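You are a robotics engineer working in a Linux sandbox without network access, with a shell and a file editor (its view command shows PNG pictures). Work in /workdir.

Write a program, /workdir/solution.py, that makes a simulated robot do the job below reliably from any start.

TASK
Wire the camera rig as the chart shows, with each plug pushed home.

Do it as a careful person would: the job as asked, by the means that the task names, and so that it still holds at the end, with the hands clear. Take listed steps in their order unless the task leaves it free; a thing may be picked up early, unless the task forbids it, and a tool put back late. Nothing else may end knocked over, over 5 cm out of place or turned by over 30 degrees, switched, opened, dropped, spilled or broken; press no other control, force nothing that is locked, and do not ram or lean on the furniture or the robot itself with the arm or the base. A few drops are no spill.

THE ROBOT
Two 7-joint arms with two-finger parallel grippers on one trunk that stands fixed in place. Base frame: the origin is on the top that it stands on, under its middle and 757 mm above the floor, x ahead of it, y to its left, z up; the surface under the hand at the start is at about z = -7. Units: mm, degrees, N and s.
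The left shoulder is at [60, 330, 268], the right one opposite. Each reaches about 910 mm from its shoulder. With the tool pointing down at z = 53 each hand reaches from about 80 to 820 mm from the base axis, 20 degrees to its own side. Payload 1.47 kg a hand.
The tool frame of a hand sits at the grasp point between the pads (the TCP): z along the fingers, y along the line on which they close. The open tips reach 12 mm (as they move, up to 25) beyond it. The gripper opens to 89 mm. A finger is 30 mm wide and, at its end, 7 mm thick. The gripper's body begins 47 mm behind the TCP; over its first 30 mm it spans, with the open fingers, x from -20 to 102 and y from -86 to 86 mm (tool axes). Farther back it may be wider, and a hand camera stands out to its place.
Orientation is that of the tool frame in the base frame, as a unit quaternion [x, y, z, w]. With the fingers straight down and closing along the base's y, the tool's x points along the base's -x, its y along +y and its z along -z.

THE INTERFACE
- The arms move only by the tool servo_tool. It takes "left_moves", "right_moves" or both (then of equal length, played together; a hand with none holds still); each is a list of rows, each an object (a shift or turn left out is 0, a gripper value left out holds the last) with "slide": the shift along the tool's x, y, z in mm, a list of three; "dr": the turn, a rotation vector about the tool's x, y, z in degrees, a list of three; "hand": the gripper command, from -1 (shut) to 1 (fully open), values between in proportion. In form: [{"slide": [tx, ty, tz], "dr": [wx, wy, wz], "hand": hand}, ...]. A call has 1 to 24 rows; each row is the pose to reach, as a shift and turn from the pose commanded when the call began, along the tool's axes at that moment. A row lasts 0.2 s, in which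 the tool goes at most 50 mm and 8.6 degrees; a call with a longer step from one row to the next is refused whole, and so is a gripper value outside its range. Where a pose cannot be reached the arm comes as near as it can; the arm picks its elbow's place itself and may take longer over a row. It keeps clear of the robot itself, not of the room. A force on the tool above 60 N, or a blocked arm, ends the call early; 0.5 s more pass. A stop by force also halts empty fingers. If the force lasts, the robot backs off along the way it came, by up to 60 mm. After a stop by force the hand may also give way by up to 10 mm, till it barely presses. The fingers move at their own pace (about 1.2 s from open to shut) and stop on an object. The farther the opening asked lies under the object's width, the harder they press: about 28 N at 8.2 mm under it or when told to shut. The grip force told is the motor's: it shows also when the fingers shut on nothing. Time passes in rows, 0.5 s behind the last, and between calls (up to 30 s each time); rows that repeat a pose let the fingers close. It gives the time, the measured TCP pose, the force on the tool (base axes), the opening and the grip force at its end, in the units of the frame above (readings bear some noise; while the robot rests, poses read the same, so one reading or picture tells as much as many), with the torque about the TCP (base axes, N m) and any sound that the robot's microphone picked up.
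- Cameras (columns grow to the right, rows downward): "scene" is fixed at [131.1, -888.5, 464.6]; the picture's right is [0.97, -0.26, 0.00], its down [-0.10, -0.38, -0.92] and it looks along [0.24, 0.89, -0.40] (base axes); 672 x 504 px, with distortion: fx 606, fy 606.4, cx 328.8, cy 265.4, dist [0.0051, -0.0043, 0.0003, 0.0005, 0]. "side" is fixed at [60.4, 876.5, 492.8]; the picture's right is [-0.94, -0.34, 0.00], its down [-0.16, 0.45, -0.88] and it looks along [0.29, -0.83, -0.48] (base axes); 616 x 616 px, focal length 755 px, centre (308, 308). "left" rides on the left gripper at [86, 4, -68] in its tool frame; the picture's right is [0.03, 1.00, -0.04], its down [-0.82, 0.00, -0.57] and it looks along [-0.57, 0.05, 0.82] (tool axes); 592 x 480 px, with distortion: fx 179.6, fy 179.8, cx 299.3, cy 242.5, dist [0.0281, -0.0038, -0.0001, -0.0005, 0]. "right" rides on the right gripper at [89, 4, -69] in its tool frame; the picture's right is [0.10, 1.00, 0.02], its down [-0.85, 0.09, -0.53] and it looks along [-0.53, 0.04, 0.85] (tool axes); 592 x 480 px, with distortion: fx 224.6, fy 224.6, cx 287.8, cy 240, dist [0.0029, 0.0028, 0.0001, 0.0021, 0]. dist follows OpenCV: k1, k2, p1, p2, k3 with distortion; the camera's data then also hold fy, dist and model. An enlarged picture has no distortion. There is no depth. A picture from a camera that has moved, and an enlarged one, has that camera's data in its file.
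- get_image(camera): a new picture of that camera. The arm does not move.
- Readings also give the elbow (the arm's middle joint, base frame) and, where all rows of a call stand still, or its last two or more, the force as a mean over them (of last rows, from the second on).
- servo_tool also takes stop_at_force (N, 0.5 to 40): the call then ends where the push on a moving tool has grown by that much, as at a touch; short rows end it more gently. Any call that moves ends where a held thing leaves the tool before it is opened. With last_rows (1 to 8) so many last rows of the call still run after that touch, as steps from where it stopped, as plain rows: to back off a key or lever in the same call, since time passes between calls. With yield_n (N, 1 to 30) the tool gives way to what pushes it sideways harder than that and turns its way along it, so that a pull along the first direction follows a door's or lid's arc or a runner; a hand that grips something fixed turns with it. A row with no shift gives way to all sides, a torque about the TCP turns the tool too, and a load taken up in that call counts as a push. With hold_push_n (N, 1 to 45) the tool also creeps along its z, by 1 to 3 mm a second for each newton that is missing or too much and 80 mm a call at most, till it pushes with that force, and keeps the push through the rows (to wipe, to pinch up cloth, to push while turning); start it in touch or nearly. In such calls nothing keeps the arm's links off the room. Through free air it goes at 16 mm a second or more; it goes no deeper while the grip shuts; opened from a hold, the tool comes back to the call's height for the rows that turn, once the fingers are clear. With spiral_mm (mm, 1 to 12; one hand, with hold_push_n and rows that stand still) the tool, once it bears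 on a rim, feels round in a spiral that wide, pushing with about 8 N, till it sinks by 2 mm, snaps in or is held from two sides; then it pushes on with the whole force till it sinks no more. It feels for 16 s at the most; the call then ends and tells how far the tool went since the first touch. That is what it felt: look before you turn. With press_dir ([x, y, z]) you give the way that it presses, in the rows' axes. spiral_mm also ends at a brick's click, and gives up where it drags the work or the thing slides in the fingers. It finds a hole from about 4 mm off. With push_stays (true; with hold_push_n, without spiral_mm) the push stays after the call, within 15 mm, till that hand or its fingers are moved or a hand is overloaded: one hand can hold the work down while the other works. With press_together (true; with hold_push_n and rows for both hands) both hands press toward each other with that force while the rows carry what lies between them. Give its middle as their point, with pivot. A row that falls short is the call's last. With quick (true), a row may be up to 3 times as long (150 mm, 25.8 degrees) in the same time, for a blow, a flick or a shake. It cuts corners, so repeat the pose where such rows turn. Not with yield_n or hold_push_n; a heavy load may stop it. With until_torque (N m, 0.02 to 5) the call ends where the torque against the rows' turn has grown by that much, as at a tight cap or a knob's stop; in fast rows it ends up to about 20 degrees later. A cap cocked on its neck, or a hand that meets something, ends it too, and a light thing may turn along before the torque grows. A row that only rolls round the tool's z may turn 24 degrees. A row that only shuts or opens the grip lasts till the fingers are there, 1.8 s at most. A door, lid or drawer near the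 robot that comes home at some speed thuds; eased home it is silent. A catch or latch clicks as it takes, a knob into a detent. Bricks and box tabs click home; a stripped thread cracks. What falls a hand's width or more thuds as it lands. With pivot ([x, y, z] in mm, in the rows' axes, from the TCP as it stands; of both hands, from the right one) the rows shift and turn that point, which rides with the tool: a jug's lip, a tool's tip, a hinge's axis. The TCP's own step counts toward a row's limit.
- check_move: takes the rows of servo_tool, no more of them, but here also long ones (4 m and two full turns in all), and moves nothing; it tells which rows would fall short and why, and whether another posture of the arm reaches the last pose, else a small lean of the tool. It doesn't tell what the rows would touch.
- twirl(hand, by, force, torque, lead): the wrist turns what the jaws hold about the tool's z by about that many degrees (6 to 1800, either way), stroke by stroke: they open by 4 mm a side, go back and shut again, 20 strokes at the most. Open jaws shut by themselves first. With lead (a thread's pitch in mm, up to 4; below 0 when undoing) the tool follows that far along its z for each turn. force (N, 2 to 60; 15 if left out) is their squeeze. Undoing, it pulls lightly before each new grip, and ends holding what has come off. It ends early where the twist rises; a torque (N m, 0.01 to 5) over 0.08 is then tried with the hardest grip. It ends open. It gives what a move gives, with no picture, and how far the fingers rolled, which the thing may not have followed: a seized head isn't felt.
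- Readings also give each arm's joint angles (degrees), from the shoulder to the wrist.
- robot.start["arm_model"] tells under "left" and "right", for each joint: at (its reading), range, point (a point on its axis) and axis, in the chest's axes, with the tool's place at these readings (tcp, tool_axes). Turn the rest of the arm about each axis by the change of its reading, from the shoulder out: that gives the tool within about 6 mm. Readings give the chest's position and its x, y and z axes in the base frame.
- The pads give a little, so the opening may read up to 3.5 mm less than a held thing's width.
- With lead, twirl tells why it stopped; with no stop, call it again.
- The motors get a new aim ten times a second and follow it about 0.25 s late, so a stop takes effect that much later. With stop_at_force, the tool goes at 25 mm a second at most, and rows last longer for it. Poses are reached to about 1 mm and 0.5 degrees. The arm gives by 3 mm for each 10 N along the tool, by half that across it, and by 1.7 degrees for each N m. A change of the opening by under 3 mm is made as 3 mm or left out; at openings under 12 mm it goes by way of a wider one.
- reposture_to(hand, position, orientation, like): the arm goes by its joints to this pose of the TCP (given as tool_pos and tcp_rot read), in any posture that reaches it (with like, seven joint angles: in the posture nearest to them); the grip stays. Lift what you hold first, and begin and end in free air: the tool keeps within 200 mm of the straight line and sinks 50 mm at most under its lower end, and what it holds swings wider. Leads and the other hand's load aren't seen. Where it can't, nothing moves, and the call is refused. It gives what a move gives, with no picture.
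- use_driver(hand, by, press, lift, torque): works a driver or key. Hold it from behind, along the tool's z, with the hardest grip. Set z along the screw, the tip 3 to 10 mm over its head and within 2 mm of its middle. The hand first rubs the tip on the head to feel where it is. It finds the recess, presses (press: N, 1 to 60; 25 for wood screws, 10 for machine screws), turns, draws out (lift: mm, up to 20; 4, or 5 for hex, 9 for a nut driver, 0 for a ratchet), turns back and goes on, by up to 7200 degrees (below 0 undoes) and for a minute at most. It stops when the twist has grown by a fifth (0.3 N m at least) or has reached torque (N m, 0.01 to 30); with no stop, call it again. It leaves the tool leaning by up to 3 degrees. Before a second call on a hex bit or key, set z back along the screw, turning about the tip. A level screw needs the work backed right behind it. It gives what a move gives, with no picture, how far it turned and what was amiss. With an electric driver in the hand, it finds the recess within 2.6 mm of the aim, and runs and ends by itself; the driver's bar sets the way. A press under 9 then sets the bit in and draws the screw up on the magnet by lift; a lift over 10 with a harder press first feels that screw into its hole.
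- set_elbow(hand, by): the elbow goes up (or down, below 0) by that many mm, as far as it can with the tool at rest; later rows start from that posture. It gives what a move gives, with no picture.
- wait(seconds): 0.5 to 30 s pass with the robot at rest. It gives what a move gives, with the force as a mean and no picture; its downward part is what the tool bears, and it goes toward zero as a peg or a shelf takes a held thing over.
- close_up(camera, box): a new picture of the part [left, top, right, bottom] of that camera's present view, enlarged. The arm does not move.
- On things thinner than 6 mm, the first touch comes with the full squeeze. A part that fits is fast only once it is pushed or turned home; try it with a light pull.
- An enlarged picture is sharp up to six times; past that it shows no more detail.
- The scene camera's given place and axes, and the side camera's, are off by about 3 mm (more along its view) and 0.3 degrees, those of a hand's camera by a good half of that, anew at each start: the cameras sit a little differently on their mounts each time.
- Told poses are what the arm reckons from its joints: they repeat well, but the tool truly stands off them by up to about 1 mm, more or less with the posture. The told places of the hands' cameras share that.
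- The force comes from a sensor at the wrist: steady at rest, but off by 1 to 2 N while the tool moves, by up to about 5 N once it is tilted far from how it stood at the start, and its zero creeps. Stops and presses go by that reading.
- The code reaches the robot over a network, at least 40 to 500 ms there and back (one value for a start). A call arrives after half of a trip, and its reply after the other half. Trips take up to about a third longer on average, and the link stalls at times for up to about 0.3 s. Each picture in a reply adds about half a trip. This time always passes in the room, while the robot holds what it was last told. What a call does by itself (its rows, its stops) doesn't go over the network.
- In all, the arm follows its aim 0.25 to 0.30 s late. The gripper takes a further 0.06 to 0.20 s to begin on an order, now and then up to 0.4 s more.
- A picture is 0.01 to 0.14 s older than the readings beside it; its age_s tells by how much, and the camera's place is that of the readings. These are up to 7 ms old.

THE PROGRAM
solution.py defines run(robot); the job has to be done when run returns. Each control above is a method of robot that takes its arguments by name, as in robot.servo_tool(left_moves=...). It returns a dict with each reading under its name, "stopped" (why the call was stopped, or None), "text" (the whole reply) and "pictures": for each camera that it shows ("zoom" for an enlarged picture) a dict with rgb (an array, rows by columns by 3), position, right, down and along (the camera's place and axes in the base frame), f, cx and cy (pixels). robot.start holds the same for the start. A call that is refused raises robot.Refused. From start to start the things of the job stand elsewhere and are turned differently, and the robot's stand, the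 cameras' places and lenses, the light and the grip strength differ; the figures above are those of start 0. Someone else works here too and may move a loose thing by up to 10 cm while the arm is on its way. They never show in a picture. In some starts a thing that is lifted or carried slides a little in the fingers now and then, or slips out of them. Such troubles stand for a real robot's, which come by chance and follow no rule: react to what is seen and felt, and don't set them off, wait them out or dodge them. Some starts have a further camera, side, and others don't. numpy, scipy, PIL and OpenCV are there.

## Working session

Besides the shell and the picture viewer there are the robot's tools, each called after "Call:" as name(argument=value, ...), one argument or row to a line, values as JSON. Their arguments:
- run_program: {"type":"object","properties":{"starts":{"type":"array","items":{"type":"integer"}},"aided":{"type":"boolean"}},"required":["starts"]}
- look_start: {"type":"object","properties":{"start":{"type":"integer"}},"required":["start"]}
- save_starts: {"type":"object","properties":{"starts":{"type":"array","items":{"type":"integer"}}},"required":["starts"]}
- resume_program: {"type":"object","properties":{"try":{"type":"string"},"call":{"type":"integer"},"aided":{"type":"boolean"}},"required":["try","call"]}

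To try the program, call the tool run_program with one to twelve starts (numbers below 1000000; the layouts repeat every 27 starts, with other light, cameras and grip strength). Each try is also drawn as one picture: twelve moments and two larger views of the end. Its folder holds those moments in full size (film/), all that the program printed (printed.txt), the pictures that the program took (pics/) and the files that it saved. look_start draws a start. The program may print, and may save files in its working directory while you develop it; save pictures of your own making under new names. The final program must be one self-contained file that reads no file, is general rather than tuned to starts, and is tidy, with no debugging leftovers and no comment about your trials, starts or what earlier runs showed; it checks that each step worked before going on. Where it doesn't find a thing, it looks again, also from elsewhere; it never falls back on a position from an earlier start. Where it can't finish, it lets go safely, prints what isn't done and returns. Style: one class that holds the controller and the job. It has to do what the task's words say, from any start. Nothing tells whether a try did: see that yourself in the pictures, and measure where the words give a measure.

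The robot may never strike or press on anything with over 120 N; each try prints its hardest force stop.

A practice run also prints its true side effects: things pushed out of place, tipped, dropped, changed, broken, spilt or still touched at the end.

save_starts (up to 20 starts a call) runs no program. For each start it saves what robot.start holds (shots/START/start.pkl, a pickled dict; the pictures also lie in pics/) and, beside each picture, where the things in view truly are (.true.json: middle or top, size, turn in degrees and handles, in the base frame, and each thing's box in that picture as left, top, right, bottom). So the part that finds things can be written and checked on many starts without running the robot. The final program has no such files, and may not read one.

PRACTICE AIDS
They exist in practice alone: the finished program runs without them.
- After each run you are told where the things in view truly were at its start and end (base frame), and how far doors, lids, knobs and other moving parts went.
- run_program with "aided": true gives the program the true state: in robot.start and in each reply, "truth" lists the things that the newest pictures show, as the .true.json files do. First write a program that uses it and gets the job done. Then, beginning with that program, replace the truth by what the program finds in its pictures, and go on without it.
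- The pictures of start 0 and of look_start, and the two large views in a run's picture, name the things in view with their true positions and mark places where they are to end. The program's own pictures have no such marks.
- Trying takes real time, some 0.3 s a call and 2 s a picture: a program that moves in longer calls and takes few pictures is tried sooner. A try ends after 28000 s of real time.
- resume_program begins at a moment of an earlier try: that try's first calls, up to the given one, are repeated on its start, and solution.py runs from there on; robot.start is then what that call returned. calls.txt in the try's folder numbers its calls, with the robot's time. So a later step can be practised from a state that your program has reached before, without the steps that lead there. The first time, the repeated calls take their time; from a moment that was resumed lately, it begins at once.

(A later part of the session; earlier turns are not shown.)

Call:
run_program(
  starts=[856379,51024,431806,806461,828980,61481,362208,438463,485396,864455,484875,665321],
)

```text
start 856379: the program ran to its end; ended at 1223 s after 544 calls; force stops 0; side effects: none; picture: runs/052_start856379/film.png
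truly, at the start (base frame, mm): red lead middle [278.0, 268.0, -2.0]; red plug middle [412.0, 299.0, 2.0], turned -96.0 degrees; red plug middle [403.0, 212.0, 2.0], turned -96.0 degrees; blue lead middle [244.0, 319.0, -1.0]; blue plug middle [336.0, 352.0, 2.0], turned -139.0 degrees; blue plug middle [375.0, 245.0, 2.0], turned -101.0 degrees; black lead middle [210.0, 20.0, -1.0]; black plug middle [338.0, 103.0, 2.0], turned -72.0 degrees; black plug middle [311.0, -7.0, 3.0], turned -61.0 degrees; green lead middle [295.0, -118.0, -2.0]; green plug middle [422.0, -159.0, 2.0], turned -99.0 degrees; green plug middle [410.0, -110.0, 2.0], turned -104.0 degrees; white lead middle [279.0, 11.0, -2.0]; white plug middle [385.0, -7.0, 2.0], turned -68.0 degrees; white plug middle [406.0, 76.0, 2.0], turned -80.0 degrees; yellow lead middle [269.0, -407.0, -2.0]
truly, at the end (base frame, mm): red lead middle [370.0, 297.0, 11.0]; red plug middle [468.0, 446.0, 28.0], turned -89.0 degrees; red plug middle [476.0, 160.0, 29.0], turned -89.0 degrees; blue lead middle [357.0, 249.0, 8.0]; blue plug middle [461.0, 349.0, 28.0], turned -86.0 degrees; blue plug middle [464.0, 121.0, 28.0], turned -97.0 degrees; black lead middle [354.0, 163.0, 11.0]; black plug middle [463.0, 256.0, 28.0], turned -90.0 degrees; black plug middle [467.0, 76.0, 29.0], turned -89.0 degrees; green lead middle [360.0, -74.0, 11.0]; green plug middle [475.0, -144.0, 28.0], turned -89.0 degrees; green plug middle [471.0, 34.0, 28.0], turned -87.0 degrees; white lead middle [365.0, -111.0, 12.0]; white plug middle [474.0, -238.0, 28.0], turned -93.0 degrees; white plug middle [470.0, -7.0, 28.0], turned -89.0 degrees; yellow lead middle [377.0, -192.0, 14.0]
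All twelve plugs are home.

start 51024: the program ran to its end; ended at 1010 s after 413 calls; force stops 0; side effects: none; picture: runs/052_start51024/film.png
truly, at the start (base frame, mm): red lead middle [340.0, 314.0, -4.0]; red plug middle [488.0, 377.0, 0.0], turned -83.0 degrees; red plug middle [442.0, 229.0, 0.0], turned -111.0 degrees; blue lead middle [297.0, 507.0, -4.0]; blue plug middle [414.0, 456.0, 0.0], turned -133.0 degrees; blue plug middle [379.0, 429.0, 0.0], turned -108.0 degrees; black lead middle [293.0, 148.0, -4.0]; black plug middle [419.0, 182.0, 0.0], turned -94.0 degrees; black plug middle [400.0, 144.0, 0.0], turned -61.0 degrees; green lead middle [253.0, -34.0, -2.0]; green plug middle [308.0, -127.0, 0.0], turned -104.0 degrees; green plug middle [392.0, -77.0, 0.0], turned -135.0 degrees; white lead middle [306.0, 26.0, -4.0]; white plug middle [396.0, -7.0, 0.0], turned -62.0 degrees; white plug middle [439.0, 71.0, 0.0], turned -69.0 degrees; yellow lead middle [194.0, -218.0, -4.0]
truly, at the end (base frame, mm): red lead middle [439.0, 352.0, 7.0]; red plug middle [564.0, 482.0, 25.0], turned -99.0 degrees; red plug middle [517.0, 197.0, 25.0], turned -100.0 degrees; blue lead middle [414.0, 291.0, 10.0]; blue plug middle [539.0, 390.0, 26.0], turned -99.0 degrees; blue plug middle [501.0, 159.0, 25.0], turned -99.0 degrees; black lead middle [396.0, 227.0, 7.0]; black plug middle [523.0, 296.0, 25.0], turned -99.0 degrees; black plug middle [495.0, 119.0, 25.0], turned -100.0 degrees; green lead middle [361.0, 5.0, 8.0]; green plug middle [461.0, -99.0, 25.0], turned -99.0 degrees; green plug middle [490.0, 78.0, 25.0], turned -99.0 degrees; white lead middle [360.0, -52.0, 8.0]; white plug middle [444.0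, -192.0, 25.0], turned -101.0 degrees; white plug middle [482.0, 38.0, 25.0], turned -99.0 degrees; yellow lead middle [359.0, -125.0, 11.0]
All twelve plugs are home.

start 431806: the program ran to its end; ended at 1123 s after 578 calls; force stops 0; side effects: none; picture: runs/052_start431806/film.png
truly, at the start (base frame, mm): red lead middle [256.0, 335.0, 2.0]; red plug middle [398.0, 268.0, 6.0], turned -152.0 degrees; red plug middle [288.0, 217.0, 6.0], turned -137.0 degrees; blue lead middle [227.0, 440.0, 2.0]; blue plug middle [348.0, 481.0, 5.0], turned -90.0 degrees; blue plug middle [348.0, 387.0, 5.0], turned -97.0 degrees; black lead middle [263.0, 86.0, 2.0]; black plug middle [380.0, 183.0, 6.0], turned -69.0 degrees; black plug middle [368.0, 66.0, 6.0], turned -56.0 degrees; green lead middle [349.0, -77.0, 2.0]; green plug middle [378.0, -172.0, 5.0], turned -143.0 degrees; green plug middle [451.0, -171.0, 5.0], turned -105.0 degrees; white lead middle [285.0, 8.0, 4.0]; white plug middle [412.0, -10.0, 6.0], turned -59.0 degrees; white plug middle [378.0, 115.0, 5.0], turned -65.0 degrees; yellow lead middle [318.0, -379.0, 2.0]
truly, at the end (base frame, mm): red lead middle [321.0, 269.0, 17.0]; red plug middle [400.0, 434.0, 32.0], turned -80.0 degrees; red plug middle [449.0, 155.0, 32.0], turned -81.0 degrees; blue lead middle [325.0, 198.0, 13.0]; blue plug middle [407.0, 339.0, 33.0], turned -80.0 degrees; blue plug middle [446.0, 111.0, 32.0], turned -82.0 degrees; black lead middle [325.0, 137.0, 14.0]; black plug middle [424.0, 245.0, 32.0], turned -80.0 degrees; black plug middle [454.0, 69.0, 32.0], turned -81.0 degrees; green lead middle [366.0, -57.0, 12.0]; green plug middle [492.0, -149.0, 32.0], turned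 -81.0 degrees; green plug middle [463.0, 27.0, 32.0], turned -80.0 degrees; white lead middle [380.0, -144.0, 14.0]; white plug middle [507.0, -242.0, 32.0], turned -82.0 degrees; white plug middle [468.0, -15.0, 32.0], turned -80.0 degrees; yellow lead middle [407.0, -217.0, 17.0]
All twelve plugs are home.

start 806461: the program ran to its end; ended at 1041 s after 478 calls; force stops 0; side effects: none; picture: runs/052_start806461/film.png
truly, at the start (base frame, mm): red lead middle [292.0, 202.0, 3.0]; red plug middle [381.0, 285.0, 6.0], turned -76.0 degrees; red plug middle [445.0, 217.0, 6.0], turned -69.0 degrees; blue lead middle [255.0, 436.0, 3.0]; blue plug middle [380.0, 386.0, 6.0], turned -124.0 degrees; blue plug middle [323.0, 345.0, 6.0], turned -138.0 degrees; black lead middle [278.0, 72.0, 3.0]; black plug middle [399.0, 112.0, 6.0], turned -94.0 degrees; black plug middle [399.0, 23.0, 6.0], turned -93.0 degrees; green lead middle [255.0, -140.0, 3.0]; green plug middle [370.0, -216.0, 6.0], turned -102.0 degrees; green plug middle [371.0, -144.0, 6.0], turned -121.0 degrees; white lead middle [265.0, 11.0, 3.0]; white plug middle [392.0, -14.0, 6.0], turned -82.0 degrees; white plug middle [379.0, 73.0, 6.0], turned -83.0 degrees; yellow lead middle [223.0, -261.0, 3.0]
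truly, at the end (base frame, mm): red lead middle [372.0, 253.0, 16.0]; red plug middle [492.0, 379.0, 33.0], turned -95.0 degrees; red plug middle [465.0, 98.0, 33.0], turned -96.0 degrees; blue lead middle [353.0, 180.0, 17.0]; blue plug middle [473.0, 285.0, 33.0], turned -95.0 degrees; blue plug middle [451.0, 56.0, 33.0], turned -97.0 degrees; black lead middle [341.0, 113.0, 14.0]; black plug middle [464.0, 191.0, 33.0], turned -95.0 degrees; black plug middle [447.0, 13.0, 33.0], turned -96.0 degrees; green lead middle [368.0, -119.0, 48.0]; green plug middle [428.0, -207.0, 33.0], turned -97.0 degrees; green plug middle [444.0, -30.0, 34.0], turned -93.0 degrees; white lead middle [320.0, -178.0, 16.0]; white plug middle [417.0, -301.0, 33.0], turned -96.0 degrees; white plug middle [439.0, -72.0, 33.0], turned -95.0 degrees; yellow lead middle [325.0, -251.0, 17.0]
All twelve plugs are home.

start 828980: the program ran to its end; ended at 3000 s after 1526 calls; force stops 0; side effects: none; picture: runs/052_start828980/film.png
truly, at the start (base frame, mm): red lead middle [250.0, 195.0, -6.0]; red plug middle [383.0, 239.0, -2.0], turned -90.0 degrees; red plug middle [382.0, 150.0, -2.0], turned -90.0 degrees; blue lead middle [185.0, 432.0, -6.0]; blue plug middle [269.0, 418.0, -2.0], turned -160.0 degrees; blue plug middle [259.0, 287.0, -2.0], turned -151.0 degrees; black lead middle [222.0, 155.0, -5.0]; black plug middle [340.0, 180.0, -2.0], turned -113.0 degrees; black plug middle [344.0, 111.0, -2.0], turned -78.0 degrees; green lead middle [271.0, -128.0, -6.0]; green plug middle [368.0, -147.0, -2.0], turned -63.0 degrees; green plug middle [410.0, -65.0, -2.0], turned -77.0 degrees; white lead middle [293.0, 44.0, -6.0]; white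 plug middle [391.0, -29.0, -2.0], turned -101.0 degrees; white plug middle [435.0, 90.0, -2.0], turned -82.0 degrees; yellow lead middle [243.0, -281.0, -6.0]
truly, at the end (base frame, mm): red lead middle [368.0, 350.0, 3.0]; red plug middle [460.0, 486.0, 25.0], turned -86.0 degrees; red plug middle [479.0, 207.0, 25.0], turned -86.0 degrees; blue lead middle [327.0, 301.0, 2.0]; blue plug middle [455.0, 392.0, 24.0], turned -89.0 degrees; blue plug middle [407.0, 197.0, 3.0], turned -51.0 degrees; black lead middle [357.0, 206.0, 2.0]; black plug middle [462.0, 296.0, 24.0], turned -87.0 degrees; black plug middle [474.0, 118.0, 24.0], turned -87.0 degrees; green lead middle [372.0, -16.0, 2.0]; green plug middle [491.0, -103.0, 25.0], turned -86.0 degrees; green plug middle [479.0, 73.0, 25.0], turned -84.0 degrees; white lead middle [379.0, -89.0, 6.0]; white plug middle [496.0, -198.0, 25.0], turned -87.0 degrees; white plug middle [480.0, 30.0, 25.0], turned -86.0 degrees; yellow lead middle [394.0, -163.0, 9.0]
Not done: no plug is home in USB 1.

start 61481: the program ran to its end; ended at 1257 s after 611 calls; force stops 0; side effects: none; picture: runs/052_start61481/film.png
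truly, at the start (base frame, mm): red lead middle [282.0, 318.0, -4.0]; red plug middle [404.0, 258.0, -1.0], turned -133.0 degrees; red plug middle [346.0, 196.0, -1.0], turned -136.0 degrees; blue lead middle [255.0, 387.0, -4.0]; blue plug middle [370.0, 432.0, -1.0], turned -84.0 degrees; blue plug middle [380.0, 347.0, 0.0], turned -92.0 degrees; black lead middle [321.0, 162.0, -5.0]; black plug middle [479.0, 135.0, -1.0], turned -100.0 degrees; black plug middle [348.0, 58.0, -1.0], turned -142.0 degrees; green lead middle [225.0, -125.0, -2.0]; green plug middle [310.0, -243.0, -1.0], turned -130.0 degrees; green plug middle [327.0, -159.0, -1.0], turned -140.0 degrees; white lead middle [253.0, -55.0, -4.0]; white plug middle [363.0, -90.0, -1.0], turned -82.0 degrees; white plug middle [383.0, -11.0, -1.0], turned -89.0 degrees; yellow lead middle [132.0, -103.0, -1.0]
truly, at the end (base frame, mm): red lead middle [432.0, 246.0, 11.0]; red plug middle [558.0, 388.0, 25.0], turned -102.0 degrees; red plug middle [496.0, 107.0, 25.0], turned -102.0 degrees; blue lead middle [410.0, 206.0, 11.0]; blue plug middle [528.0, 297.0, 24.0], turned -102.0 degrees; blue plug middle [478.0, 70.0, 25.0], turned -104.0 degrees; black lead middle [376.0, 129.0, 6.0]; black plug middle [508.0, 204.0, 24.0], turned -101.0 degrees; black plug middle [470.0, 29.0, 25.0], turned -103.0 degrees; green lead middle [330.0, -100.0, 8.0]; green plug middle [424.0, -187.0, 25.0], turned -102.0 degrees; green plug middle [462.0, -12.0, 25.0], turned -100.0 degrees; white lead middle [330.0, -132.0, 14.0]; white plug middle [401.0, -279.0, 24.0], turned -103.0 degrees; white plug middle [452.0, -50.0, 25.0], turned -102.0 degrees; yellow lead middle [318.0, -209.0, 14.0]
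All twelve plugs are home.

start 362208: the program ran to its end; ended at 774 s after 372 calls; force stops 0; side effects: none; picture: runs/052_start362208/film.png
truly, at the start (base frame, mm): red lead middle [324.0, 212.0, 4.0]; red plug middle [466.0, 213.0, 6.0], turned -117.0 degrees; red plug middle [412.0, 94.0, 6.0], turned -116.0 degrees; blue lead middle [314.0, 294.0, 2.0]; blue plug middle [385.0, 409.0, 5.0], turned -44.0 degrees; blue plug middle [427.0, 334.0, 5.0], turned -48.0 degrees; black lead middle [278.0, 38.0, 3.0]; black plug middle [396.0, -11.0, 6.0], turned -139.0 degrees; black plug middle [352.0, -56.0, 6.0], turned -115.0 degrees; green lead middle [171.0, -118.0, 3.0]; green plug middle [273.0, -221.0, 5.0], turned -134.0 degrees; green plug middle [262.0, -137.0, 5.0], turned -165.0 degrees; white lead middle [198.0, -1.0, 2.0]; white plug middle [312.0, -70.0, 5.0], turned -104.0 degrees; white plug middle [320.0, 25.0, 5.0], turned -95.0 degrees; yellow lead middle [143.0, -201.0, 4.0]
truly, at the end (base frame, mm): red lead middle [400.0, 256.0, 18.0]; red plug middle [538.0, 380.0, 32.0], turned -104.0 degrees; red plug middle [467.0, 103.0, 32.0], turned -104.0 degrees; blue lead middle [380.0, 218.0, 17.0]; blue plug middle [505.0, 291.0, 32.0], turned -104.0 degrees; blue plug middle [448.0, 67.0, 32.0], turned -107.0 degrees; black lead middle [349.0, 119.0, 15.0]; black plug middle [482.0, 198.0, 32.0], turned -103.0 degrees; black plug middle [438.0, 25.0, 32.0], turned -104.0 degrees; green lead middle [299.0, -111.0, 15.0]; green plug middle [386.0, -190.0, 32.0], turned -104.0 degrees; green plug middle [430.0, -16.0, 32.0], turned -104.0 degrees; white lead middle [286.0, -151.0, 18.0]; white plug middle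 [360.0, -283.0, 32.0], turned -101.0 degrees; white plug middle [417.0, -57.0, 32.0], turned -103.0 degrees; yellow lead middle [282.0, -204.0, 17.0]
All twelve plugs are home.

start 438463: the program ran to its end; ended at 1007 s after 415 calls; force stops 0; side effects: none; picture: runs/052_start438463/film.png
truly, at the start (base frame, mm): red lead middle [227.0, 308.0, -3.0]; red plug middle [366.0, 370.0, -1.0], turned -76.0 degrees; red plug middle [341.0, 309.0, -1.0], turned -61.0 degrees; blue lead middle [343.0, 526.0, -5.0]; blue plug middle [476.0, 458.0, -1.0], turned -133.0 degrees; blue plug middle [391.0, 452.0, -1.0], turned -102.0 degrees; black lead middle [259.0, 209.0, -3.0]; black plug middle [388.0, 220.0, -1.0], turned -113.0 degrees; black plug middle [351.0, 109.0, -1.0], turned -114.0 degrees; green lead middle [207.0, -14.0, -5.0]; green plug middle [261.0, -106.0, -1.0], turned -158.0 degrees; green plug middle [317.0, -98.0, -1.0], turned -127.0 degrees; white lead middle [241.0, -16.0, -2.0]; white plug middle [376.0, -32.0, -1.0], turned -78.0 degrees; white plug middle [337.0, 71.0, -1.0], turned -64.0 degrees; yellow lead middle [96.0, -197.0, -5.0]
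truly, at the end (base frame, mm): red lead middle [372.0, 358.0, 9.0]; red plug middle [505.0, 475.0, 26.0], turned -101.0 degrees; red plug middle [452.0, 199.0, 26.0], turned -101.0 degrees; blue lead middle [348.0, 290.0, 8.0]; blue plug middle [477.0, 383.0, 26.0], turned -100.0 degrees; blue plug middle [433.0, 159.0, 26.0], turned -103.0 degrees; black lead middle [330.0, 223.0, 7.0]; black plug middle [459.0, 290.0, 26.0], turned -100.0 degrees; black plug middle [426.0, 115.0, 26.0], turned -102.0 degrees; green lead middle [288.0, -17.0, 8.0]; green plug middle [385.0, -103.0, 26.0], turned -102.0 degrees; green plug middle [419.0, 71.0, 26.0], turned -100.0 degrees; white lead middle [284.0, -51.0, 8.0]; white plug middle [366.0, -196.0, 26.0], turned -102.0 degrees; white plug middle [409.0, 29.0, 26.0], turned -101.0 degrees; yellow lead middle [278.0, -130.0, 12.0]
All twelve plugs are home.

start 485396: the program ran to its end; ended at 1018 s after 518 calls; force stops 0; side effects: none; picture: runs/052_start485396/film.png
truly, at the start (base frame, mm): red lead middle [256.0, 215.0, -6.0]; red plug middle [391.0, 237.0, -2.0], turned -110.0 degrees; red plug middle [377.0, 151.0, -2.0], turned -102.0 degrees; blue lead middle [275.0, 329.0, -6.0]; blue plug middle [380.0, 380.0, -2.0], turned -48.0 degrees; blue plug middle [402.0, 307.0, -2.0], turned -90.0 degrees; black lead middle [320.0, -38.0, -5.0]; black plug middle [395.0, 78.0, -2.0], turned -54.0 degrees; black plug middle [451.0, -35.0, -2.0], turned -48.0 degrees; green lead middle [328.0, -165.0, -6.0]; green plug middle [417.0, -270.0, -2.0], turned -138.0 degrees; green plug middle [418.0, -218.0, -2.0], turned -153.0 degrees; white lead middle [302.0, -49.0, -5.0];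 white plug middle [423.0, -134.0, -2.0], turned -123.0 degrees; white plug middle [410.0, -34.0, -2.0], turned -106.0 degrees; yellow lead middle [257.0, -430.0, -6.0]
truly, at the end (base frame, mm): red lead middle [387.0, 230.0, 7.0]; red plug middle [500.0, 371.0, 24.0], turned -93.0 degrees; red plug middle [484.0, 88.0, 24.0], turned -93.0 degrees; blue lead middle [377.0, 147.0, 12.0]; blue plug middle [485.0, 276.0, 24.0], turned -92.0 degrees; blue plug middle [473.0, 46.0, 24.0], turned -94.0 degrees; black lead middle [361.0, 88.0, 7.0]; black plug middle [480.0, 181.0, 24.0], turned -90.0 degrees; black plug middle [471.0, 3.0, 24.0], turned -92.0 degrees; green lead middle [353.0, -142.0, 4.0]; green plug middle [461.0, -218.0, 24.0], turned -93.0 degrees; green plug middle [470.0, -40.0, 24.0], turned -92.0 degrees; white lead middle [354.0, -182.0, 8.0]; white plug middle [454.0, -312.0, 24.0], turned -94.0 degrees; white plug middle [466.0, -82.0, 24.0], turned -93.0 degrees; yellow lead middle [359.0, -259.0, 10.0]
All twelve plugs are home.

start 864455: the program ran to its end; ended at 804 s after 422 calls; force stops 0; side effects: none; picture: runs/052_start864455/film.png
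truly, at the start (base frame, mm): red lead middle [257.0, 181.0, -5.0]; red plug middle [355.0, 251.0, -2.0], turned -71.0 degrees; red plug middle [404.0, 199.0, -2.0], turned -82.0 degrees; blue lead middle [232.0, 401.0, -5.0]; blue plug middle [339.0, 486.0, -2.0], turned -66.0 degrees; blue plug middle [361.0, 350.0, -2.0], turned -97.0 degrees; black lead middle [238.0, 58.0, -4.0]; black plug middle [338.0, 140.0, -2.0], turned -70.0 degrees; black plug middle [367.0, 57.0, -1.0], turned -72.0 degrees; green lead middle [236.0, -155.0, -5.0]; green plug middle [351.0, -191.0, -2.0], turned -56.0 degrees; green plug middle [355.0, -124.0, -2.0], turned -105.0 degrees; white lead middle [288.0, -15.0, -3.0]; white plug middle [407.0, -88.0, -2.0], turned -110.0 degrees; white plug middle [392.0, -28.0, -2.0], turned -124.0 degrees; yellow lead middle [266.0, -326.0, -5.0]
truly, at the end (base frame, mm): red lead middle [359.0, 272.0, 9.0]; red plug middle [452.0, 424.0, 25.0], turned -90.0 degrees; red plug middle [452.0, 141.0, 25.0], turned -90.0 degrees; blue lead middle [334.0, 211.0, 7.0]; blue plug middle [442.0, 328.0, 26.0], turned -90.0 degrees; blue plug middle [441.0, 98.0, 25.0], turned -91.0 degrees; black lead middle [340.0, 109.0, 5.0]; black plug middle [441.0, 233.0, 25.0], turned -88.0 degrees; black plug middle [440.0, 54.0, 25.0], turned -88.0 degrees; green lead middle [368.0, -39.0, 15.0]; green plug middle [444.0, -166.0, 25.0], turned -91.0 degrees; green plug middle [443.0, 13.0, 25.0], turned -92.0 degrees; white lead middle [361.0, -101.0, 9.0]; white plug middle [440.0, -259.0, 25.0], turned -95.0 degrees; white plug middle [442.0, -31.0, 25.0], turned -90.0 degrees; yellow lead middle [344.0, -213.0, 8.0]
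All twelve plugs are home.

start 484875: the program ran to its end; ended at 1116 s after 607 calls; force stops 0; side effects: none; picture: runs/052_start484875/film.png
truly, at the start (base frame, mm): red lead middle [305.0, 376.0, 3.0]; red plug middle [427.0, 344.0, 5.0], turned -124.0 degrees; red plug middle [412.0, 287.0, 5.0], turned -123.0 degrees; blue lead middle [270.0, 411.0, 1.0]; blue plug middle [348.0, 513.0, 4.0], turned -58.0 degrees; blue plug middle [395.0, 439.0, 4.0], turned -58.0 degrees; black lead middle [314.0, 154.0, 1.0]; black plug middle [432.0, 204.0, 5.0], turned -87.0 degrees; black plug middle [437.0, 116.0, 5.0], turned -87.0 degrees; green lead middle [212.0, -21.0, 1.0]; green plug middle [328.0, -30.0, 4.0], turned -86.0 degrees; green plug middle [340.0, 4.0, 4.0], turned -87.0 degrees; white lead middle [306.0, 143.0, 2.0]; white plug middle [392.0, 37.0, 4.0], turned -131.0 degrees; white plug middle [443.0, 174.0, 4.0], turned -99.0 degrees; yellow lead middle [256.0, -301.0, 1.0]
truly, at the end (base frame, mm): red lead middle [372.0, 338.0, 14.0]; red plug middle [478.0, 480.0, 31.0], turned -90.0 degrees; red plug middle [476.0, 194.0, 31.0], turned -91.0 degrees; blue lead middle [359.0, 269.0, 14.0]; blue plug middle [467.0, 385.0, 31.0], turned -91.0 degrees; blue plug middle [466.0, 152.0, 30.0], turned -91.0 degrees; black lead middle [352.0, 201.0, 11.0]; black plug middle [467.0, 290.0, 30.0], turned -90.0 degrees; black plug middle [465.0, 111.0, 30.0], turned -91.0 degrees; green lead middle [351.0, -21.0, 12.0]; green plug middle [466.0, -110.0, 30.0], turned -91.0 degrees; green plug middle [467.0, 69.0, 31.0], turned -90.0 degrees; white lead middle [357.0, -90.0, 14.0]; white plug middle [463.0, -204.0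, 31.0], turned -91.0 degrees; white plug middle [465.0, 28.0, 31.0], turned -91.0 degrees; yellow lead middle [368.0, -155.0, 14.0]
All twelve plugs are home.

start 665321: the program ran to its end; ended at 985 s after 494 calls; force stops 0; side effects: none; picture: runs/052_start665321/film.png
truly, at the start (base frame, mm): red lead middle [349.0, 126.0, -7.0]; red plug middle [471.0, 115.0, -4.0], turned -113.0 degrees; red plug middle [465.0, 53.0, -4.0], turned -138.0 degrees; blue lead middle [359.0, 273.0, -7.0]; blue plug middle [481.0, 340.0, -4.0], turned -75.0 degrees; blue plug middle [476.0, 236.0, -4.0], turned -84.0 degrees; black lead middle [283.0, -33.0, -5.0]; black plug middle [411.0, 0.0, -4.0], turned -88.0 degrees; black plug middle [394.0, -46.0, -3.0], turned -78.0 degrees; green lead middle [233.0, -282.0, -7.0]; green plug middle [313.0, -325.0, -4.0], turned -79.0 degrees; green plug middle [368.0, -325.0, -4.0], turned -126.0 degrees; white lead middle [299.0, -81.0, -6.0]; white plug middle [424.0, -115.0, -4.0], turned -93.0 degrees; white plug middle [412.0, -76.0, -4.0], turned -104.0 degrees; yellow lead middle [206.0, -526.0, -7.0]
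truly, at the end (base frame, mm): red lead middle [409.0, 100.0, 6.0]; red plug middle [530.0, 235.0, 23.0], turned -98.0 degrees; red plug middle [489.0, -46.0, 23.0], turned -99.0 degrees; blue lead middle [382.0, 44.0, 5.0]; blue plug middle [506.0, 143.0, 23.0], turned -98.0 degrees; blue plug middle [473.0, -86.0, 23.0], turned -99.0 degrees; black lead middle [367.0, -24.0, 4.0]; black plug middle [493.0, 48.0, 23.0], turned -98.0 degrees; black plug middle [467.0, -128.0, 23.0], turned -99.0 degrees; green lead middle [333.0, -243.0, 4.0]; green plug middle [436.0, -347.0, 23.0], turned -99.0 degrees; green plug middle [462.0, -171.0, 23.0], turned -98.0 degrees; white lead middle [330.0, -309.0, 6.0]; white plug middle [420.0, -440.0, 23.0], turned -99.0 degrees; white plug middle [454.0, -212.0, 23.0], turned -98.0 degrees; yellow lead middle [330.0, -378.0, 8.0]
All twelve plugs are home.
```

```bash
cd /workdir && cmp solution.py tmp/final_050.py && echo same && cat runs/052_start828980/printed.txt | tail -5; ls runs/052_start828980; ls runs/052_start828980/pics | wc -l; cat build.sh; ls src; wc -l src/*; cat tmp/ends2.py
```

```text
same
Not done: no plug is home in USB 1.
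calls.txt
film
film.png
pics
printed.txt
solution.py
680
#!/bin/sh
cd /workdir
if [ "$1" = final ]; then cat src/a_*.py src/b_*.py src/c_*.py > solution.py; else cat src/a_*.py src/b_*.py src/c_*.py src/z_debug.py > solution.py; fi
python tmp/lint.py solution.py; wc -l solution.py
a_vision.py
b_plan.py
c_job.py
z_debug.py
  570 src/a_vision.py
  223 src/b_plan.py
  821 src/c_job.py
   99 src/z_debug.py
 1713 total
import sys,glob,cv2,numpy as np
rows=[]
for d in sys.argv[1:]:
    fs=sorted(glob.glob(d+'/pics/*zoom.png'),key=lambda f:int(f.split('/')[-1].split('_')[0]))[-12:]
    row=[]
    for f in fs[::-1]:
        im=cv2.imread(f); im=np.clip(im*min(2.5,100/im.mean()),0,255).astype(np.uint8)[::-1,::-1]
        h,w=im.shape[:2]
        row.append(cv2.resize(im[:int(0.3*h),int(.25*w):int(.75*w)],(125,62),interpolation=cv2.INTER_AREA))
    row=np.hstack(row); cv2.putText(row,d.split('start')[-1],(2,58),0,0.4,(0,255,255)); rows.append(row)
cv2.imwrite('/workdir/tmp/a.png',np.vstack(rows))
```

View /workdir/runs/052_start828980/film.png

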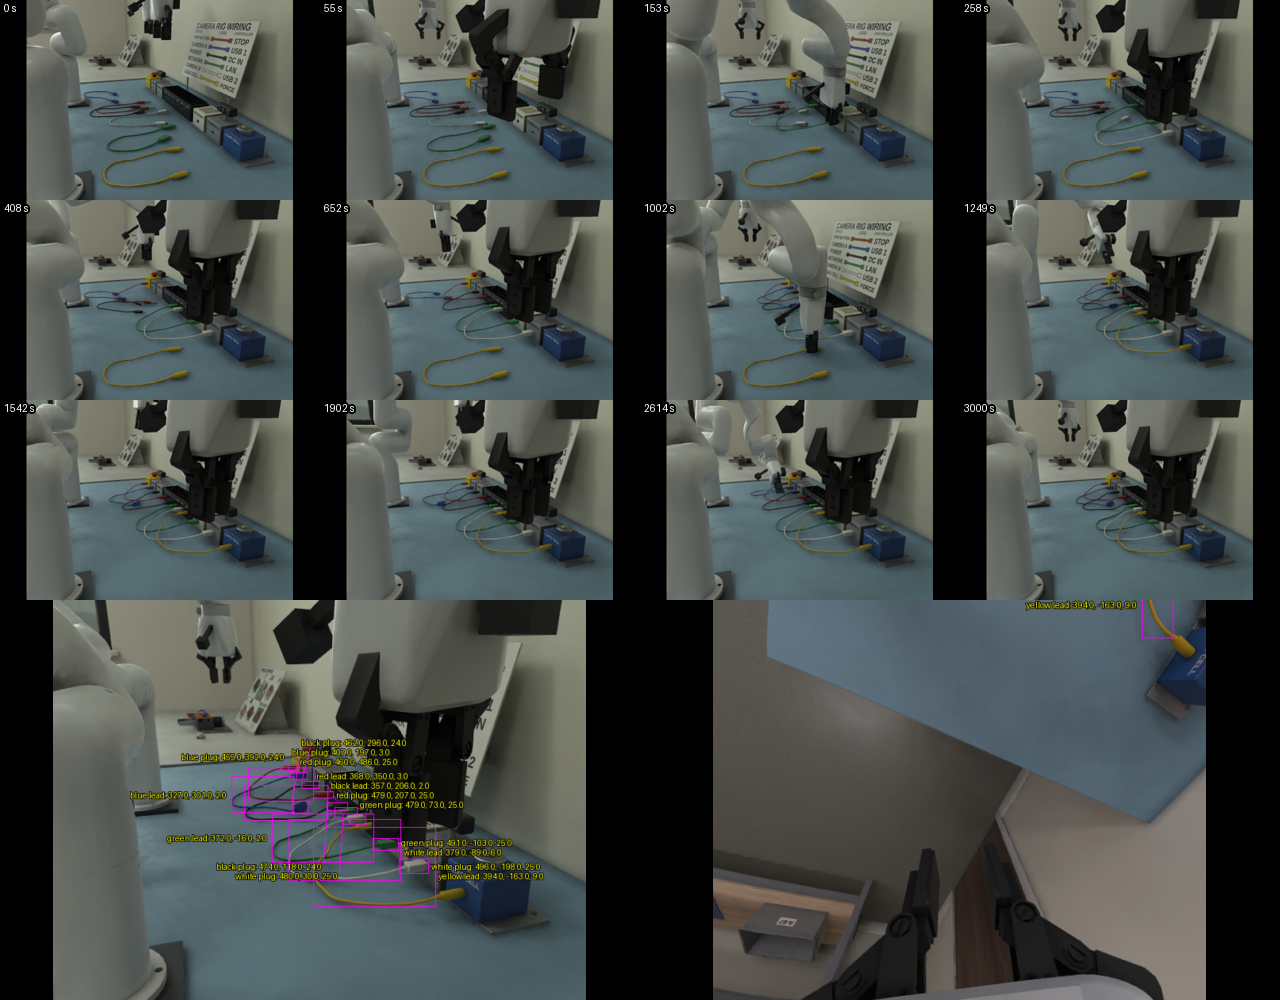

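```bash
cd /workdir && sed -n 1,420p src/c_job.py
```

```text
# ------------------------------------------------------------------------------------ the job

class RigWirer:
    """Drives the robot and does the job."""

    def __init__(self, robot):
        self.robot = robot
        self.reading = robot.start
        self.first_views = {hand: make_view(robot.start["pictures"][hand], *self.tool(hand)) for hand in HANDS}
        self.dazzled = [hand for hand in HANDS if is_dazzled(self.first_views[hand])]
        self.mounts = {hand: np.zeros(6) for hand in HANDS}
        self.origin, self.yaw, self.scale = np.zeros(3), 0.0, 1.0
        self.colours = ()
        self.sockets = []
        self.phantoms = []
        self.misses = []
        self.goes = 0
        self.snapped = False
        self.pops = 0

    # Readings and motion.

    def tool(self, hand):
        return (np.array(self.reading[f"{hand}_tool_pos"], float),
                Rotation.from_quat(self.reading[f"{hand}_tcp_rot"]).as_matrix())

    def joints(self, hand):
        return list(self.reading[f"{hand}_joint angles"])

    def pose(self, hand):
        tcp, tool = self.tool(hand)
        wrist = heading(tcp[:2] - SHOULDER[hand]) + SIDE[hand] * (self.joints(hand)[6] + 180)
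        return wound(make_pose(tcp, *angles(tool @ FINGERS_DOWN)), wrist)

    def force(self, hand):
        """The force on the tool, in the rig's axes."""
        return np.array(self.reading[f"{hand}_ft_force"]) @ turn(self.yaw)

    def torque(self, hand, point):
        """The torque on the tool about a point, in N m and in the rig's axes."""
        arm = (self.pose(hand)[:3] - point) @ turn(self.yaw) / 1000
        return np.array(self.reading[f"{hand}_moment"]) @ turn(self.yaw) + np.cross(arm, self.force(hand))

    def opening(self, hand):
        return self.reading[f"{hand}_gripper_width"]

    def is_holding(self, hand):
        return self.opening(hand) > 1.0 and self.reading[f"{hand}_gripper_force"] > 8.0

    def has(self, hand, *widths):
        """Whether the fingers have stopped on something of one of these widths."""
        return any(abs(self.opening(hand) - width * self.scale) < 1.8 for width in widths)

    def ask(self, control, **arguments):
        """Calls one of the robot's controls and listens for plugs that go home or come out."""
        reply = getattr(self.robot, control)(**arguments)
        sounds = " ".join(line for line in reply["text"].splitlines() if line.startswith("heard"))
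        self.snapped = sounds.rfind("snap") > sounds.rfind("pop") or self.snapped
        self.pops += sounds.count("pop")
        return reply

    def servo(self, hand, rows, **options):
        self.reading = self.ask("servo_tool", **{f"{hand}_moves": rows}, **options)

    def rows(self, hand, poses):
        tcp, tool = self.tool(hand)
        return [{"slide": ((pose[:3] - tcp) @ tool).tolist(),
                 "dr": Rotation.from_matrix(tool.T @ turn(*pose[3:]) @ FINGERS_DOWN).as_rotvec(degrees=True).tolist()}
                for pose in poses]

    def move(self, hand, *goals, pace=38.0, **options):
        """Goes through the goals and tells whether the hand got to the last one."""
        path = [self.pose(hand)]
        for goal in goals:
            path += waypoints(hand, path[-1], goal, pace)
        for first in range(1, len(path), 22):
            self.servo(hand, self.rows(hand, path[first:first + 22]), **options)
            off = self.pose(hand) - path[first:first + 22][-1]
            if self.reading["stopped"] or np.linalg.norm(off[:3]) > 4 or np.linalg.norm(off[3:]) > 1.0:
                return not self.reading["stopped"] and np.abs(self.pose(hand) - path[-1]).max() < 3
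        return True

    def can_reach(self, hand, *poses):
        return "fall short" not in self.ask("check_move", **{f"{hand}_moves": self.rows(hand, poses)})["text"]

    def set_fingers(self, hand, opening):
        self.servo(hand, [{"hand": float(np.clip(2 * opening / FULL_OPENING - 1, -1, 1))}])

    def lift_clear(self, hand):
        """Lifts the open fingers out of the leads; a cord that is caught on them is slackened or twisted off."""
        for attempt, limit in enumerate(DRAG_FORCE * np.array([1, 1, 1, 1, 1, 2, 2, 3, 3, 4, 5])):
            if attempt:
                depth, _, height = self.in_rig(self.pose(hand)[:3])
                slack = self.toward_rig(self.pose(hand), np.clip(-depth - 60, 0, 30))
                twisted = slack + [0, 0, -np.clip(height - 70, 0, 20), -SIDE[hand] * 50 * (-1) ** attempt, 0, 0]
                room = height > 125 or attempt > 2 and height > 60 and self.clears_rig(twisted, self.opening(hand))
                self.move(hand, twisted if room else slack, pace=10.0, stop_at_force=SNAG_FORCE)
            out = self.pose(hand) - np.r_[20 * self.tool(hand)[1][:, 2], 0, 0, 0]
            self.move(hand, out, at_height(out, max(out[2], self.origin[2] + FREE_HEIGHT)), pace=12.0,
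                      stop_at_force=limit)
            if not self.reading["stopped"]:
                return

    def reposture(self, hand, upper_joints):
        """Gives a raised arm the posture that comes nearest to these angles of its three upper joints."""
        with suppress(self.robot.Refused):
            self.reading = self.ask("reposture_to", hand=hand, position=list(self.reading[f"{hand}_tool_pos"]),
                                    orientation=list(self.reading[f"{hand}_tcp_rot"]),
                                    like=[*upper_joints, *self.joints(hand)[3:]])

    def ease_elbow(self, hand):
        """Swings an upper arm aside that stands upright and twisted, where the hand would move in jerks."""
        over = self.reading[f"{hand}_elbow"][2] - ELBOW_HEIGHT
        if over > 20 and abs(self.joints(hand)[2]) > 40:
            with suppress(self.robot.Refused):
                self.reading = self.ask("set_elbow", hand=hand, by=-over)

    def unwind(self, hand):
        """Takes a hand high up and off the rig, and gives its arm the plain posture there."""
        raised = at_height(self.pose(hand), max(self.pose(hand)[2], self.origin[2] + 2 * HOVER_HEIGHT))
        self.move(hand, raised, self.off_rig(raised, 110))
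        if self.pose(hand)[2] > self.origin[2] + FREE_HEIGHT:
            self.reposture(hand, (0, 0, 0))

    def back_away(self, hand):
        """Draws a hand that the robot itself hems in toward the middle of the mat."""
        pose, middle = self.pose(hand), self.from_rig([-150, 0, 0])
        step = (middle - pose[:3])[:2] * 80 / max(80, distance(middle, pose))
        self.move(hand, pose + np.r_[step, 0, 0, 0, 0], pace=12.0, stop_at_force=DRAG_FORCE)

    def travel(self, hand, goal):
        """Takes an empty hand over everything on the table to a pose, and tells whether it got there."""
        high = self.origin[2] + HOVER_HEIGHT
        for attempt in range(3):
            over = [at_height(pose, high) for pose in (self.pose(hand), goal) if pose[2] < high - 5]
            wary = {"stop_at_force": 3 * SNAG_FORCE} if self.reading["stopped"] else {}
            arrived = self.move(hand, *over, goal, **wary)
            if self.reading["stopped"]:
                self.lift_clear(hand)
            elif attempt == 0 and np.any(np.abs(self.joints(hand)[:3]) > WOUND_UP):
                self.unwind(hand)
            elif arrived:
                return True
            else:
                self.back_away(hand)
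        return False

    def park(self, hand):
        aside = make_pose([280, SIDE[hand] * 590, 280], SIDE[hand] * 60)
        if np.linalg.norm(self.pose(hand)[:3] - aside[:3]) > 20:
            self.travel(hand, aside)
        return distance(self.pose(hand), aside) < 100

    def bring(self, hand, goal):
        """Takes a hand to a pose, once the other arm is out of its way."""
        other = OTHER[hand]
        if not self.park(other):
            return False
        if stretch(other, goal) < ARM_ROOM + 60 and self.joints(other)[0] < ELBOW_OUT[0] - 20:
            self.reposture(other, ELBOW_OUT)
        return self.travel(hand, goal)

    # Looking.

    def picture(self, hand, points=None):
        """A view from a hand's camera, enlarged on the points if any are given."""
        tcp, tool = self.tool(hand)
        if points is None:
            picture = self.ask("get_image", camera=hand)["pictures"][hand]
        else:
            first = self.first_views[hand]
            pixels = project(first, first.tcp + (points - tcp) @ tool @ first.tool.T)
            size = np.array(first.rgb.shape[1::-1]) - 1
            low = np.clip(pixels.min(0), 0, size - 30)
            box = np.r_[low, np.clip(pixels.max(0), low + 30, size)].round().astype(int).tolist()
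            picture = self.ask("close_up", camera=hand, box=box)["pictures"]["zoom"]
        view = remount(make_view(picture, tcp, tool), self.mounts[hand])
        if hand in self.dazzled:
            view.rgb = unclip(view.rgb)
        return view

    def from_rig(self, points):
        return self.origin + np.asarray(points, float) @ turn(self.yaw).T

    def in_rig(self, points):
        return (points - self.origin) @ turn(self.yaw)

    def rig_pose(self, depth, across, height, pitch=0.0):
        return make_pose(self.from_rig([depth, across, height]), self.yaw, pitch)

    def is_mat(self, points):
        """Which points lie on the free mat between the rig and the robot's feet."""
        x, y = points[..., 0], points[..., 1]
        beside_foot = np.abs(np.abs(y) - SHOULDER["left"][1]) > 90
        return (self.in_rig(points)[..., 0] < -4) & ((x > 150) | beside_foot & (x > 40) & (np.hypot(x, y) > 85))

    def find_rig(self):
        """Finds the rig roughly, from high above."""
        for ahead, aside, height in ((440, 180, 350), (390, 150, 400), (480, 230, 380)):
            for hand in sorted(HANDS, key=lambda hand: SIDE[hand] * self.pose(hand)[1]):
                self.move(hand, make_pose([ahead, SIDE[hand] * aside, height], 0, 10))
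            score, origin, yaw = rough_rig([self.picture(hand) for hand in HANDS])
            if score > 0.7:
                self.origin, self.yaw = origin, yaw
                return True
        return False

    def calibrate(self, hand):
        """Finds how the hand's camera sits, from its open fingers against the mat."""
        for depth, across in ((-160, 240), (-130, 330), (-200, 170)):
            self.move(hand, self.rig_pose(depth, SIDE[hand] * across, 200, -20))
            tcp, tool = self.tool(hand)
            view = self.picture(hand, tcp + lattice([-17, 17], [-56, 56], [-20, 16]) @ tool.T)
            error = mount_error(view, self.opening(hand))
            if error is not None:
                self.mounts[hand] = error
                return

    def read_chart(self):
        """Reads which lead goes in which row, through the open fingers."""
        strip = np.array([[[80 + 0.35 * z, y, z] for y in span(16, 2)] for z in np.arange(380, 125, -1.5)])
        for depth, height in ((-90, 290), (-140, 250)):
            for hand in HANDS:
                self.bring(hand, self.rig_pose(depth, 0, height, 25))
                points = self.from_rig(strip)
                self.colours = chart_colours(self.picture(hand, points.reshape(-1, 3)), points)
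                if self.colours:
                    return True
        return False

    def face_views(self, hand, stands, across, back):
        """Views of a stretch of the rig's face from two places in front of it."""
        views = []
        for stand in stands:
            self.move(hand, self.rig_pose(-70 - back, SIDE[hand] * stand, 95 + back, 20))
            views.append(self.picture(hand, self.from_rig(lattice([0], SIDE[hand] * np.array(across), [5, 60]))))
        return views

    def measure_side(self, hand):
        """Measures the controller's sockets and those of the devices on this hand's side."""
        self.park(OTHER[hand])
        for back in (0, 15, 30):
            ports = fit_ports(self.face_views(hand, (-45, 65), (-130, 130), back), self.origin, self.yaw)
            if ports:
                break
        else:
            return
        self.origin, self.yaw, self.scale = ports.places.mean(0) - SOCKET_HEIGHT * UP, ports.yaw, ports.scale
        devices = {row: None for row, place in enumerate(DEVICE_PLACES) if SIDE[hand] * place > 0}
        for back in (0, 15, 30):
            missing = [row for row, place in devices.items() if place is None]
            views = self.face_views(hand, (240 - back, 350), (170, 420), back) if missing else []
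            for row in missing:
                guess = self.from_rig([0, DEVICE_PLACES[row], SOCKET_HEIGHT])
                devices[row] = fit_device_socket(views, guess, turn(self.yaw) * self.scale, SOCKET_KINDS[row])
        for row, place in devices.items():
            if place is not None:
                self.sockets += [Record(name=names[row], colour=self.colours[row], place=where, filled=False)
                                 for names, where in ((DEVICE_NAMES, place), (PORT_NAMES, ports.places[row]))]

    def overview(self, hand, aside=150.0, depth=-120.0):
        """A plan of the mat on this hand's side, without the plugs that are home."""
        middle = self.in_rig(np.array([self.from_rig([depth, 0, 0])[0], 0, 0]))[1]
        camera = OTHER[hand] if self.dazzled == [hand] else hand
        self.bring(camera, self.rig_pose(depth, middle + SIDE[hand] * aside, 380, -9))
        edges = middle + SIDE[hand] * np.array([[-170, 230], [190, 600]])
        views = [self.picture(camera, self.from_rig(lattice([depth - 220, depth + 110], across, [0])))
                 for across in edges]
        plan = make_plan(views, self.origin + BODY_HEIGHT / 2 * UP, self.yaw, (depth - 280, 0),
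                         (edges.min(), edges.max()), 0.8, self.is_mat)
        for socket in self.sockets:
            if socket.filled:
                erase(plan.shares[socket.colour], plan, flat(on_plan(plan, self.home_pose(socket))), -30, 20, 14)
        return plan

    def loose_plugs(self, plan, colour):
        """What looks like a lead's loose plugs in a plan, each with the run of its cord."""
        shunned = [plug.pose for plug in self.phantoms if plug.colour == colour]
        plugs = [plug for plug in find_plugs(plan, colour, self.scale)
                 if plug.score > 1.2 or all(distance(plug.pose, pose) > 12 for pose in shunned)]
        for plug in plugs:
            plug.cord = trace_cord(plug)
            plug.score -= 0.2 * ramp(len(plug.cord), 12, 4)
        return sorted(plugs, key=lambda plug: -plug.score)[:len(self.open_sockets(colour))]

    def hidden_plugs(self, plan, colour):
        """Stand-ins for a lead's loose plugs, at those ends of its cord that lead to no filled socket."""
        seated = [on_plan(plan, self.home_pose(socket)) for socket in self.filled_sockets(colour)]
        ends = sorted(cord_ends(plan, colour), key=lambda end: -sum(distance(end.pose, pose) for pose in seated))
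        return ends[:2 - len(seated)]

    def stand_in(self, plug):
        """The nearest end of the cord that shows of a stuck plug's lead, by which it may be drawn out."""
        ends = self.hidden_plugs(self.overview(near_hand(plug.pose)), plug.colour)
        return min(ends, key=lambda end: distance(end.pose, plug.pose), default=plug)

    def search(self, colour):
        """Looks from one place after another till a lead's loose plugs are found, or else an end of its cord."""
        sockets, plugs, plans = self.open_sockets(colour), [], []
        near = near_hand(self.in_rig(sockets[0].place))
        for aside, depth in ((150, -120), (40, -220), (380, -100)):
            for hand in (near, OTHER[near]):
                plans.append(self.overview(hand, aside, depth))
                for plug in self.loose_plugs(plans[-1], colour):
                    if all(distance(old.pose, plug.pose) > 11 or old.score < plug.score for old in plugs):
                        plugs = [old for old in plugs if distance(old.pose, plug.pose) > 11] + [plug]
                plugs = sorted(plugs, key=lambda plug: -plug.score)[:len(sockets)]
                if len(plugs) == len(sockets) and plugs[-1].score > 0.95:
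                    return plugs
            if len(plugs) == len(sockets) and plugs[-1].score > 0.8:
                return plugs
        ends = [end for plan in plans if not plugs for end in self.hidden_plugs(plan, colour)]
        return plugs or sorted(ends, key=lambda end: -self.in_rig(end.pose[:3])[0] - CORD_STEP * len(end.cord))[:1]

    def view_of(self, hand, pose):
        return self.picture(hand, pose[:3] + lattice([-85, 60], [-50, 50], [0]) @ turn(pose[3]).T)

    def close_plan(self, view, pose):
        level = at_height(pose, self.origin[2] + BODY_HEIGHT / 2)
        return make_plan([view], level[:3], pose[3], (-100, 75), (-80, 80), 0.5, self.is_mat)

    def close_look(self, hand, plug):
        """The plug under the hand as it lies now, exactly and with what is round it; None if it isn't there."""
        views = [self.view_of(hand, plug.pose)]
        self.move(hand, min((shifted(self.pose(hand), left=side) for side in (-80, 80)),
                            key=lambda pose: strain(hand, pose) + self.in_rig(pose[:3])[0] / 200))
        views.append(self.view_of(hand, plug.pose))
        plan = self.close_plan(views[0], plug.pose)
        near = [other for other in find_plugs(plan, plug.colour, self.scale) if distance(other.pose, plug.pose) < 25]
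        for guess in sorted(near, key=lambda other: distance(other.pose, plug.pose))[:1] + [plug]:
            fit = fit_loose_plug(views, PLUGS[plug.colour], self.scale, guess.pose)
            if fit.seen > 0.34:
                if abs(fit.pose[4]) < 4 and fit.pose[2] < plan.corner[2] + 2.5:
                    fit.pose[:5] = on_plan(plan, fit.pose)[:5]
                if abs(fit.pose[5]) < 6 or PLUGS[plug.colour].round:
                    fit.pose[5] = 0.0
                exact = Record(colour=plug.colour, pose=fit.pose, plan=plan)
                exact.cord = trace_cord(exact)
                return exact
        return None

    def look_in_hand(self, way, kind):
        """The held plug's tip in the hand's axes, and its pitch; None if it doesn't sit well."""
        pose = self.pose(way.hand)
        axes = turn(*pose[3:])
        guess = make_pose(pose[:3] + axes @ way.middle, *pose[3:])
        view = self.picture(way.hand, guess[:3] + lattice([-40, 60], [-15, 15], [0]) @ axes.T)
        trials = lattice(span(14, 1), [0], span(4, 2), [0], span(33, 3), [0])
        trials[:, 2] += GRIP_BACK * np.sin(np.radians(trials[:, 4]))
        fit = fit_plug([view], kind, self.scale, guess, trials, np.array([4, 0.5, 1.0, 1, 8, 2]), held=True)
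        middle, pitch = (fit.pose[:3] - pose[:3]) @ axes, fit.change[4]
        tip = middle + turn(*fit.change[3:])[:, 0] * (BODY_LENGTH / 2 + kind.pin) * self.scale
        well = fit.seen > 0.35 and -20 < pitch < 10 and 3 < middle[0] < 20 and self.has(way.hand, kind.width)
        return Record(tip=tip, pitch=pitch) if well else None

    def gap(self, socket):
        """How far a plug stands out of its socket, as seen from above; None if it doesn't show."""
        home, kind = self.home_pose(socket), PLUGS[socket.colour]
        hand, seat = self.hand_for(socket)
        self.bring(hand, at_height(seat, self.origin[2] + HOVER_HEIGHT))
        view = self.picture(hand, home[:3] + lattice([-60, 20], [-30, 30], [0]) @ turn(self.yaw).T)
        fit = fit_plug([view], kind, self.scale, home, lattice(np.arange(-kind.pin, 4), span(2, 1), *[[0]] * 4),
                       np.array([10, 2, 0.3, 2, 1, 2]))
        return -fit.change[0] if fit.seen > 0.28 else None

    # Choosing how to take a plug.

    def open_sockets(self, colour):
        """A lead's sockets that have no plug yet, from right to left."""
        return sorted((socket for socket in self.sockets if socket.colour == colour and not socket.filled),
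                      key=lambda socket: self.in_rig(socket.place)[1])

    def filled_sockets(self, colour):
        return [socket for socket in self.sockets if socket.colour == colour and socket.filled]

    def missed(self, colour, place, by_cord=False):
        """How often a lead's plug, or its cord, could not be taken near a place."""
        return sum(miss.colour == colour and (miss.part == "cord") == by_cord
                   and distance(miss.place, place) < (15 if by_cord else 45) for miss in self.misses)

    def note_miss(self, plug, part, place):
        self.misses.append(Record(colour=plug.colour, part=part, place=place, lying=plug.pose))

    def is_stuck(self, plug):
        """Whether a plug has stayed where it is through two goes."""
        return sum(miss.colour == plug.colour and distance(miss.lying, plug.pose) < 45 for miss in self.misses) > 1

    def slack(self, colour, place, behind):
        """The length that a lead has to spare with a point that far behind its loose plug at the place."""
        return CORD_LENGTH - behind - sum(distance(place, socket.place) for socket in self.filled_sockets(colour))

    def home_pose(self, socket):
        return shifted(make_pose(socket.place, self.yaw), -BODY_LENGTH / 2 * self.scale)

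    def seat_pose(self, socket, like):
        """The hand's pose with a well held plug home in the socket, wound like the given pose."""
        return wound(shifted(self.home_pose(socket), -GRIP_BACK, up=GRIP_HEIGHT - BODY_HEIGHT / 2), like[3])

    def hand_for(self, socket):
        """The hand on a socket's side of the rig, and its pose for the plug in that socket."""
        return near_hand(socket.place), self.seat_pose(socket, self.home_pose(socket))

    def on_mat(self, pose, opening):
        """The pose at the height at which the hand all but touches the mat."""
        return shifted(pose, up=self.origin[2] + GRIP_HEIGHT - TIP_REACH - hand_outline(pose, opening)[:, 2].min())

    def body_grip(self, lying):
        """The hand's pose for the body of a plug, tilted as that is; one on its side is taken by its faces."""
        roll = lying[5] if abs(lying[5]) < 65 else lying[5] - 90 * np.sign(lying[5])
        tilt = lying[3], np.clip(lying[4], -25, 15), np.clip(roll, -45, 45)
        ahead, _, up = turn(*tilt).T
        pose = make_pose(lying[:3] - GRIP_BACK * ahead + (GRIP_HEIGHT - BODY_HEIGHT / 2 - 2) * up, *tilt)
        pose[:3] += up / up[2] * max(0.0, self.on_mat(pose, USB.width)[2] - pose[2])
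        return pose

    def corner_grip(self, lying):
        """The pose of a hand that leans ahead, to get at a plug near the robot with its fingers' corners."""
        return self.on_mat(make_pose(lying[:3], lying[3], LEAN), 0)
```

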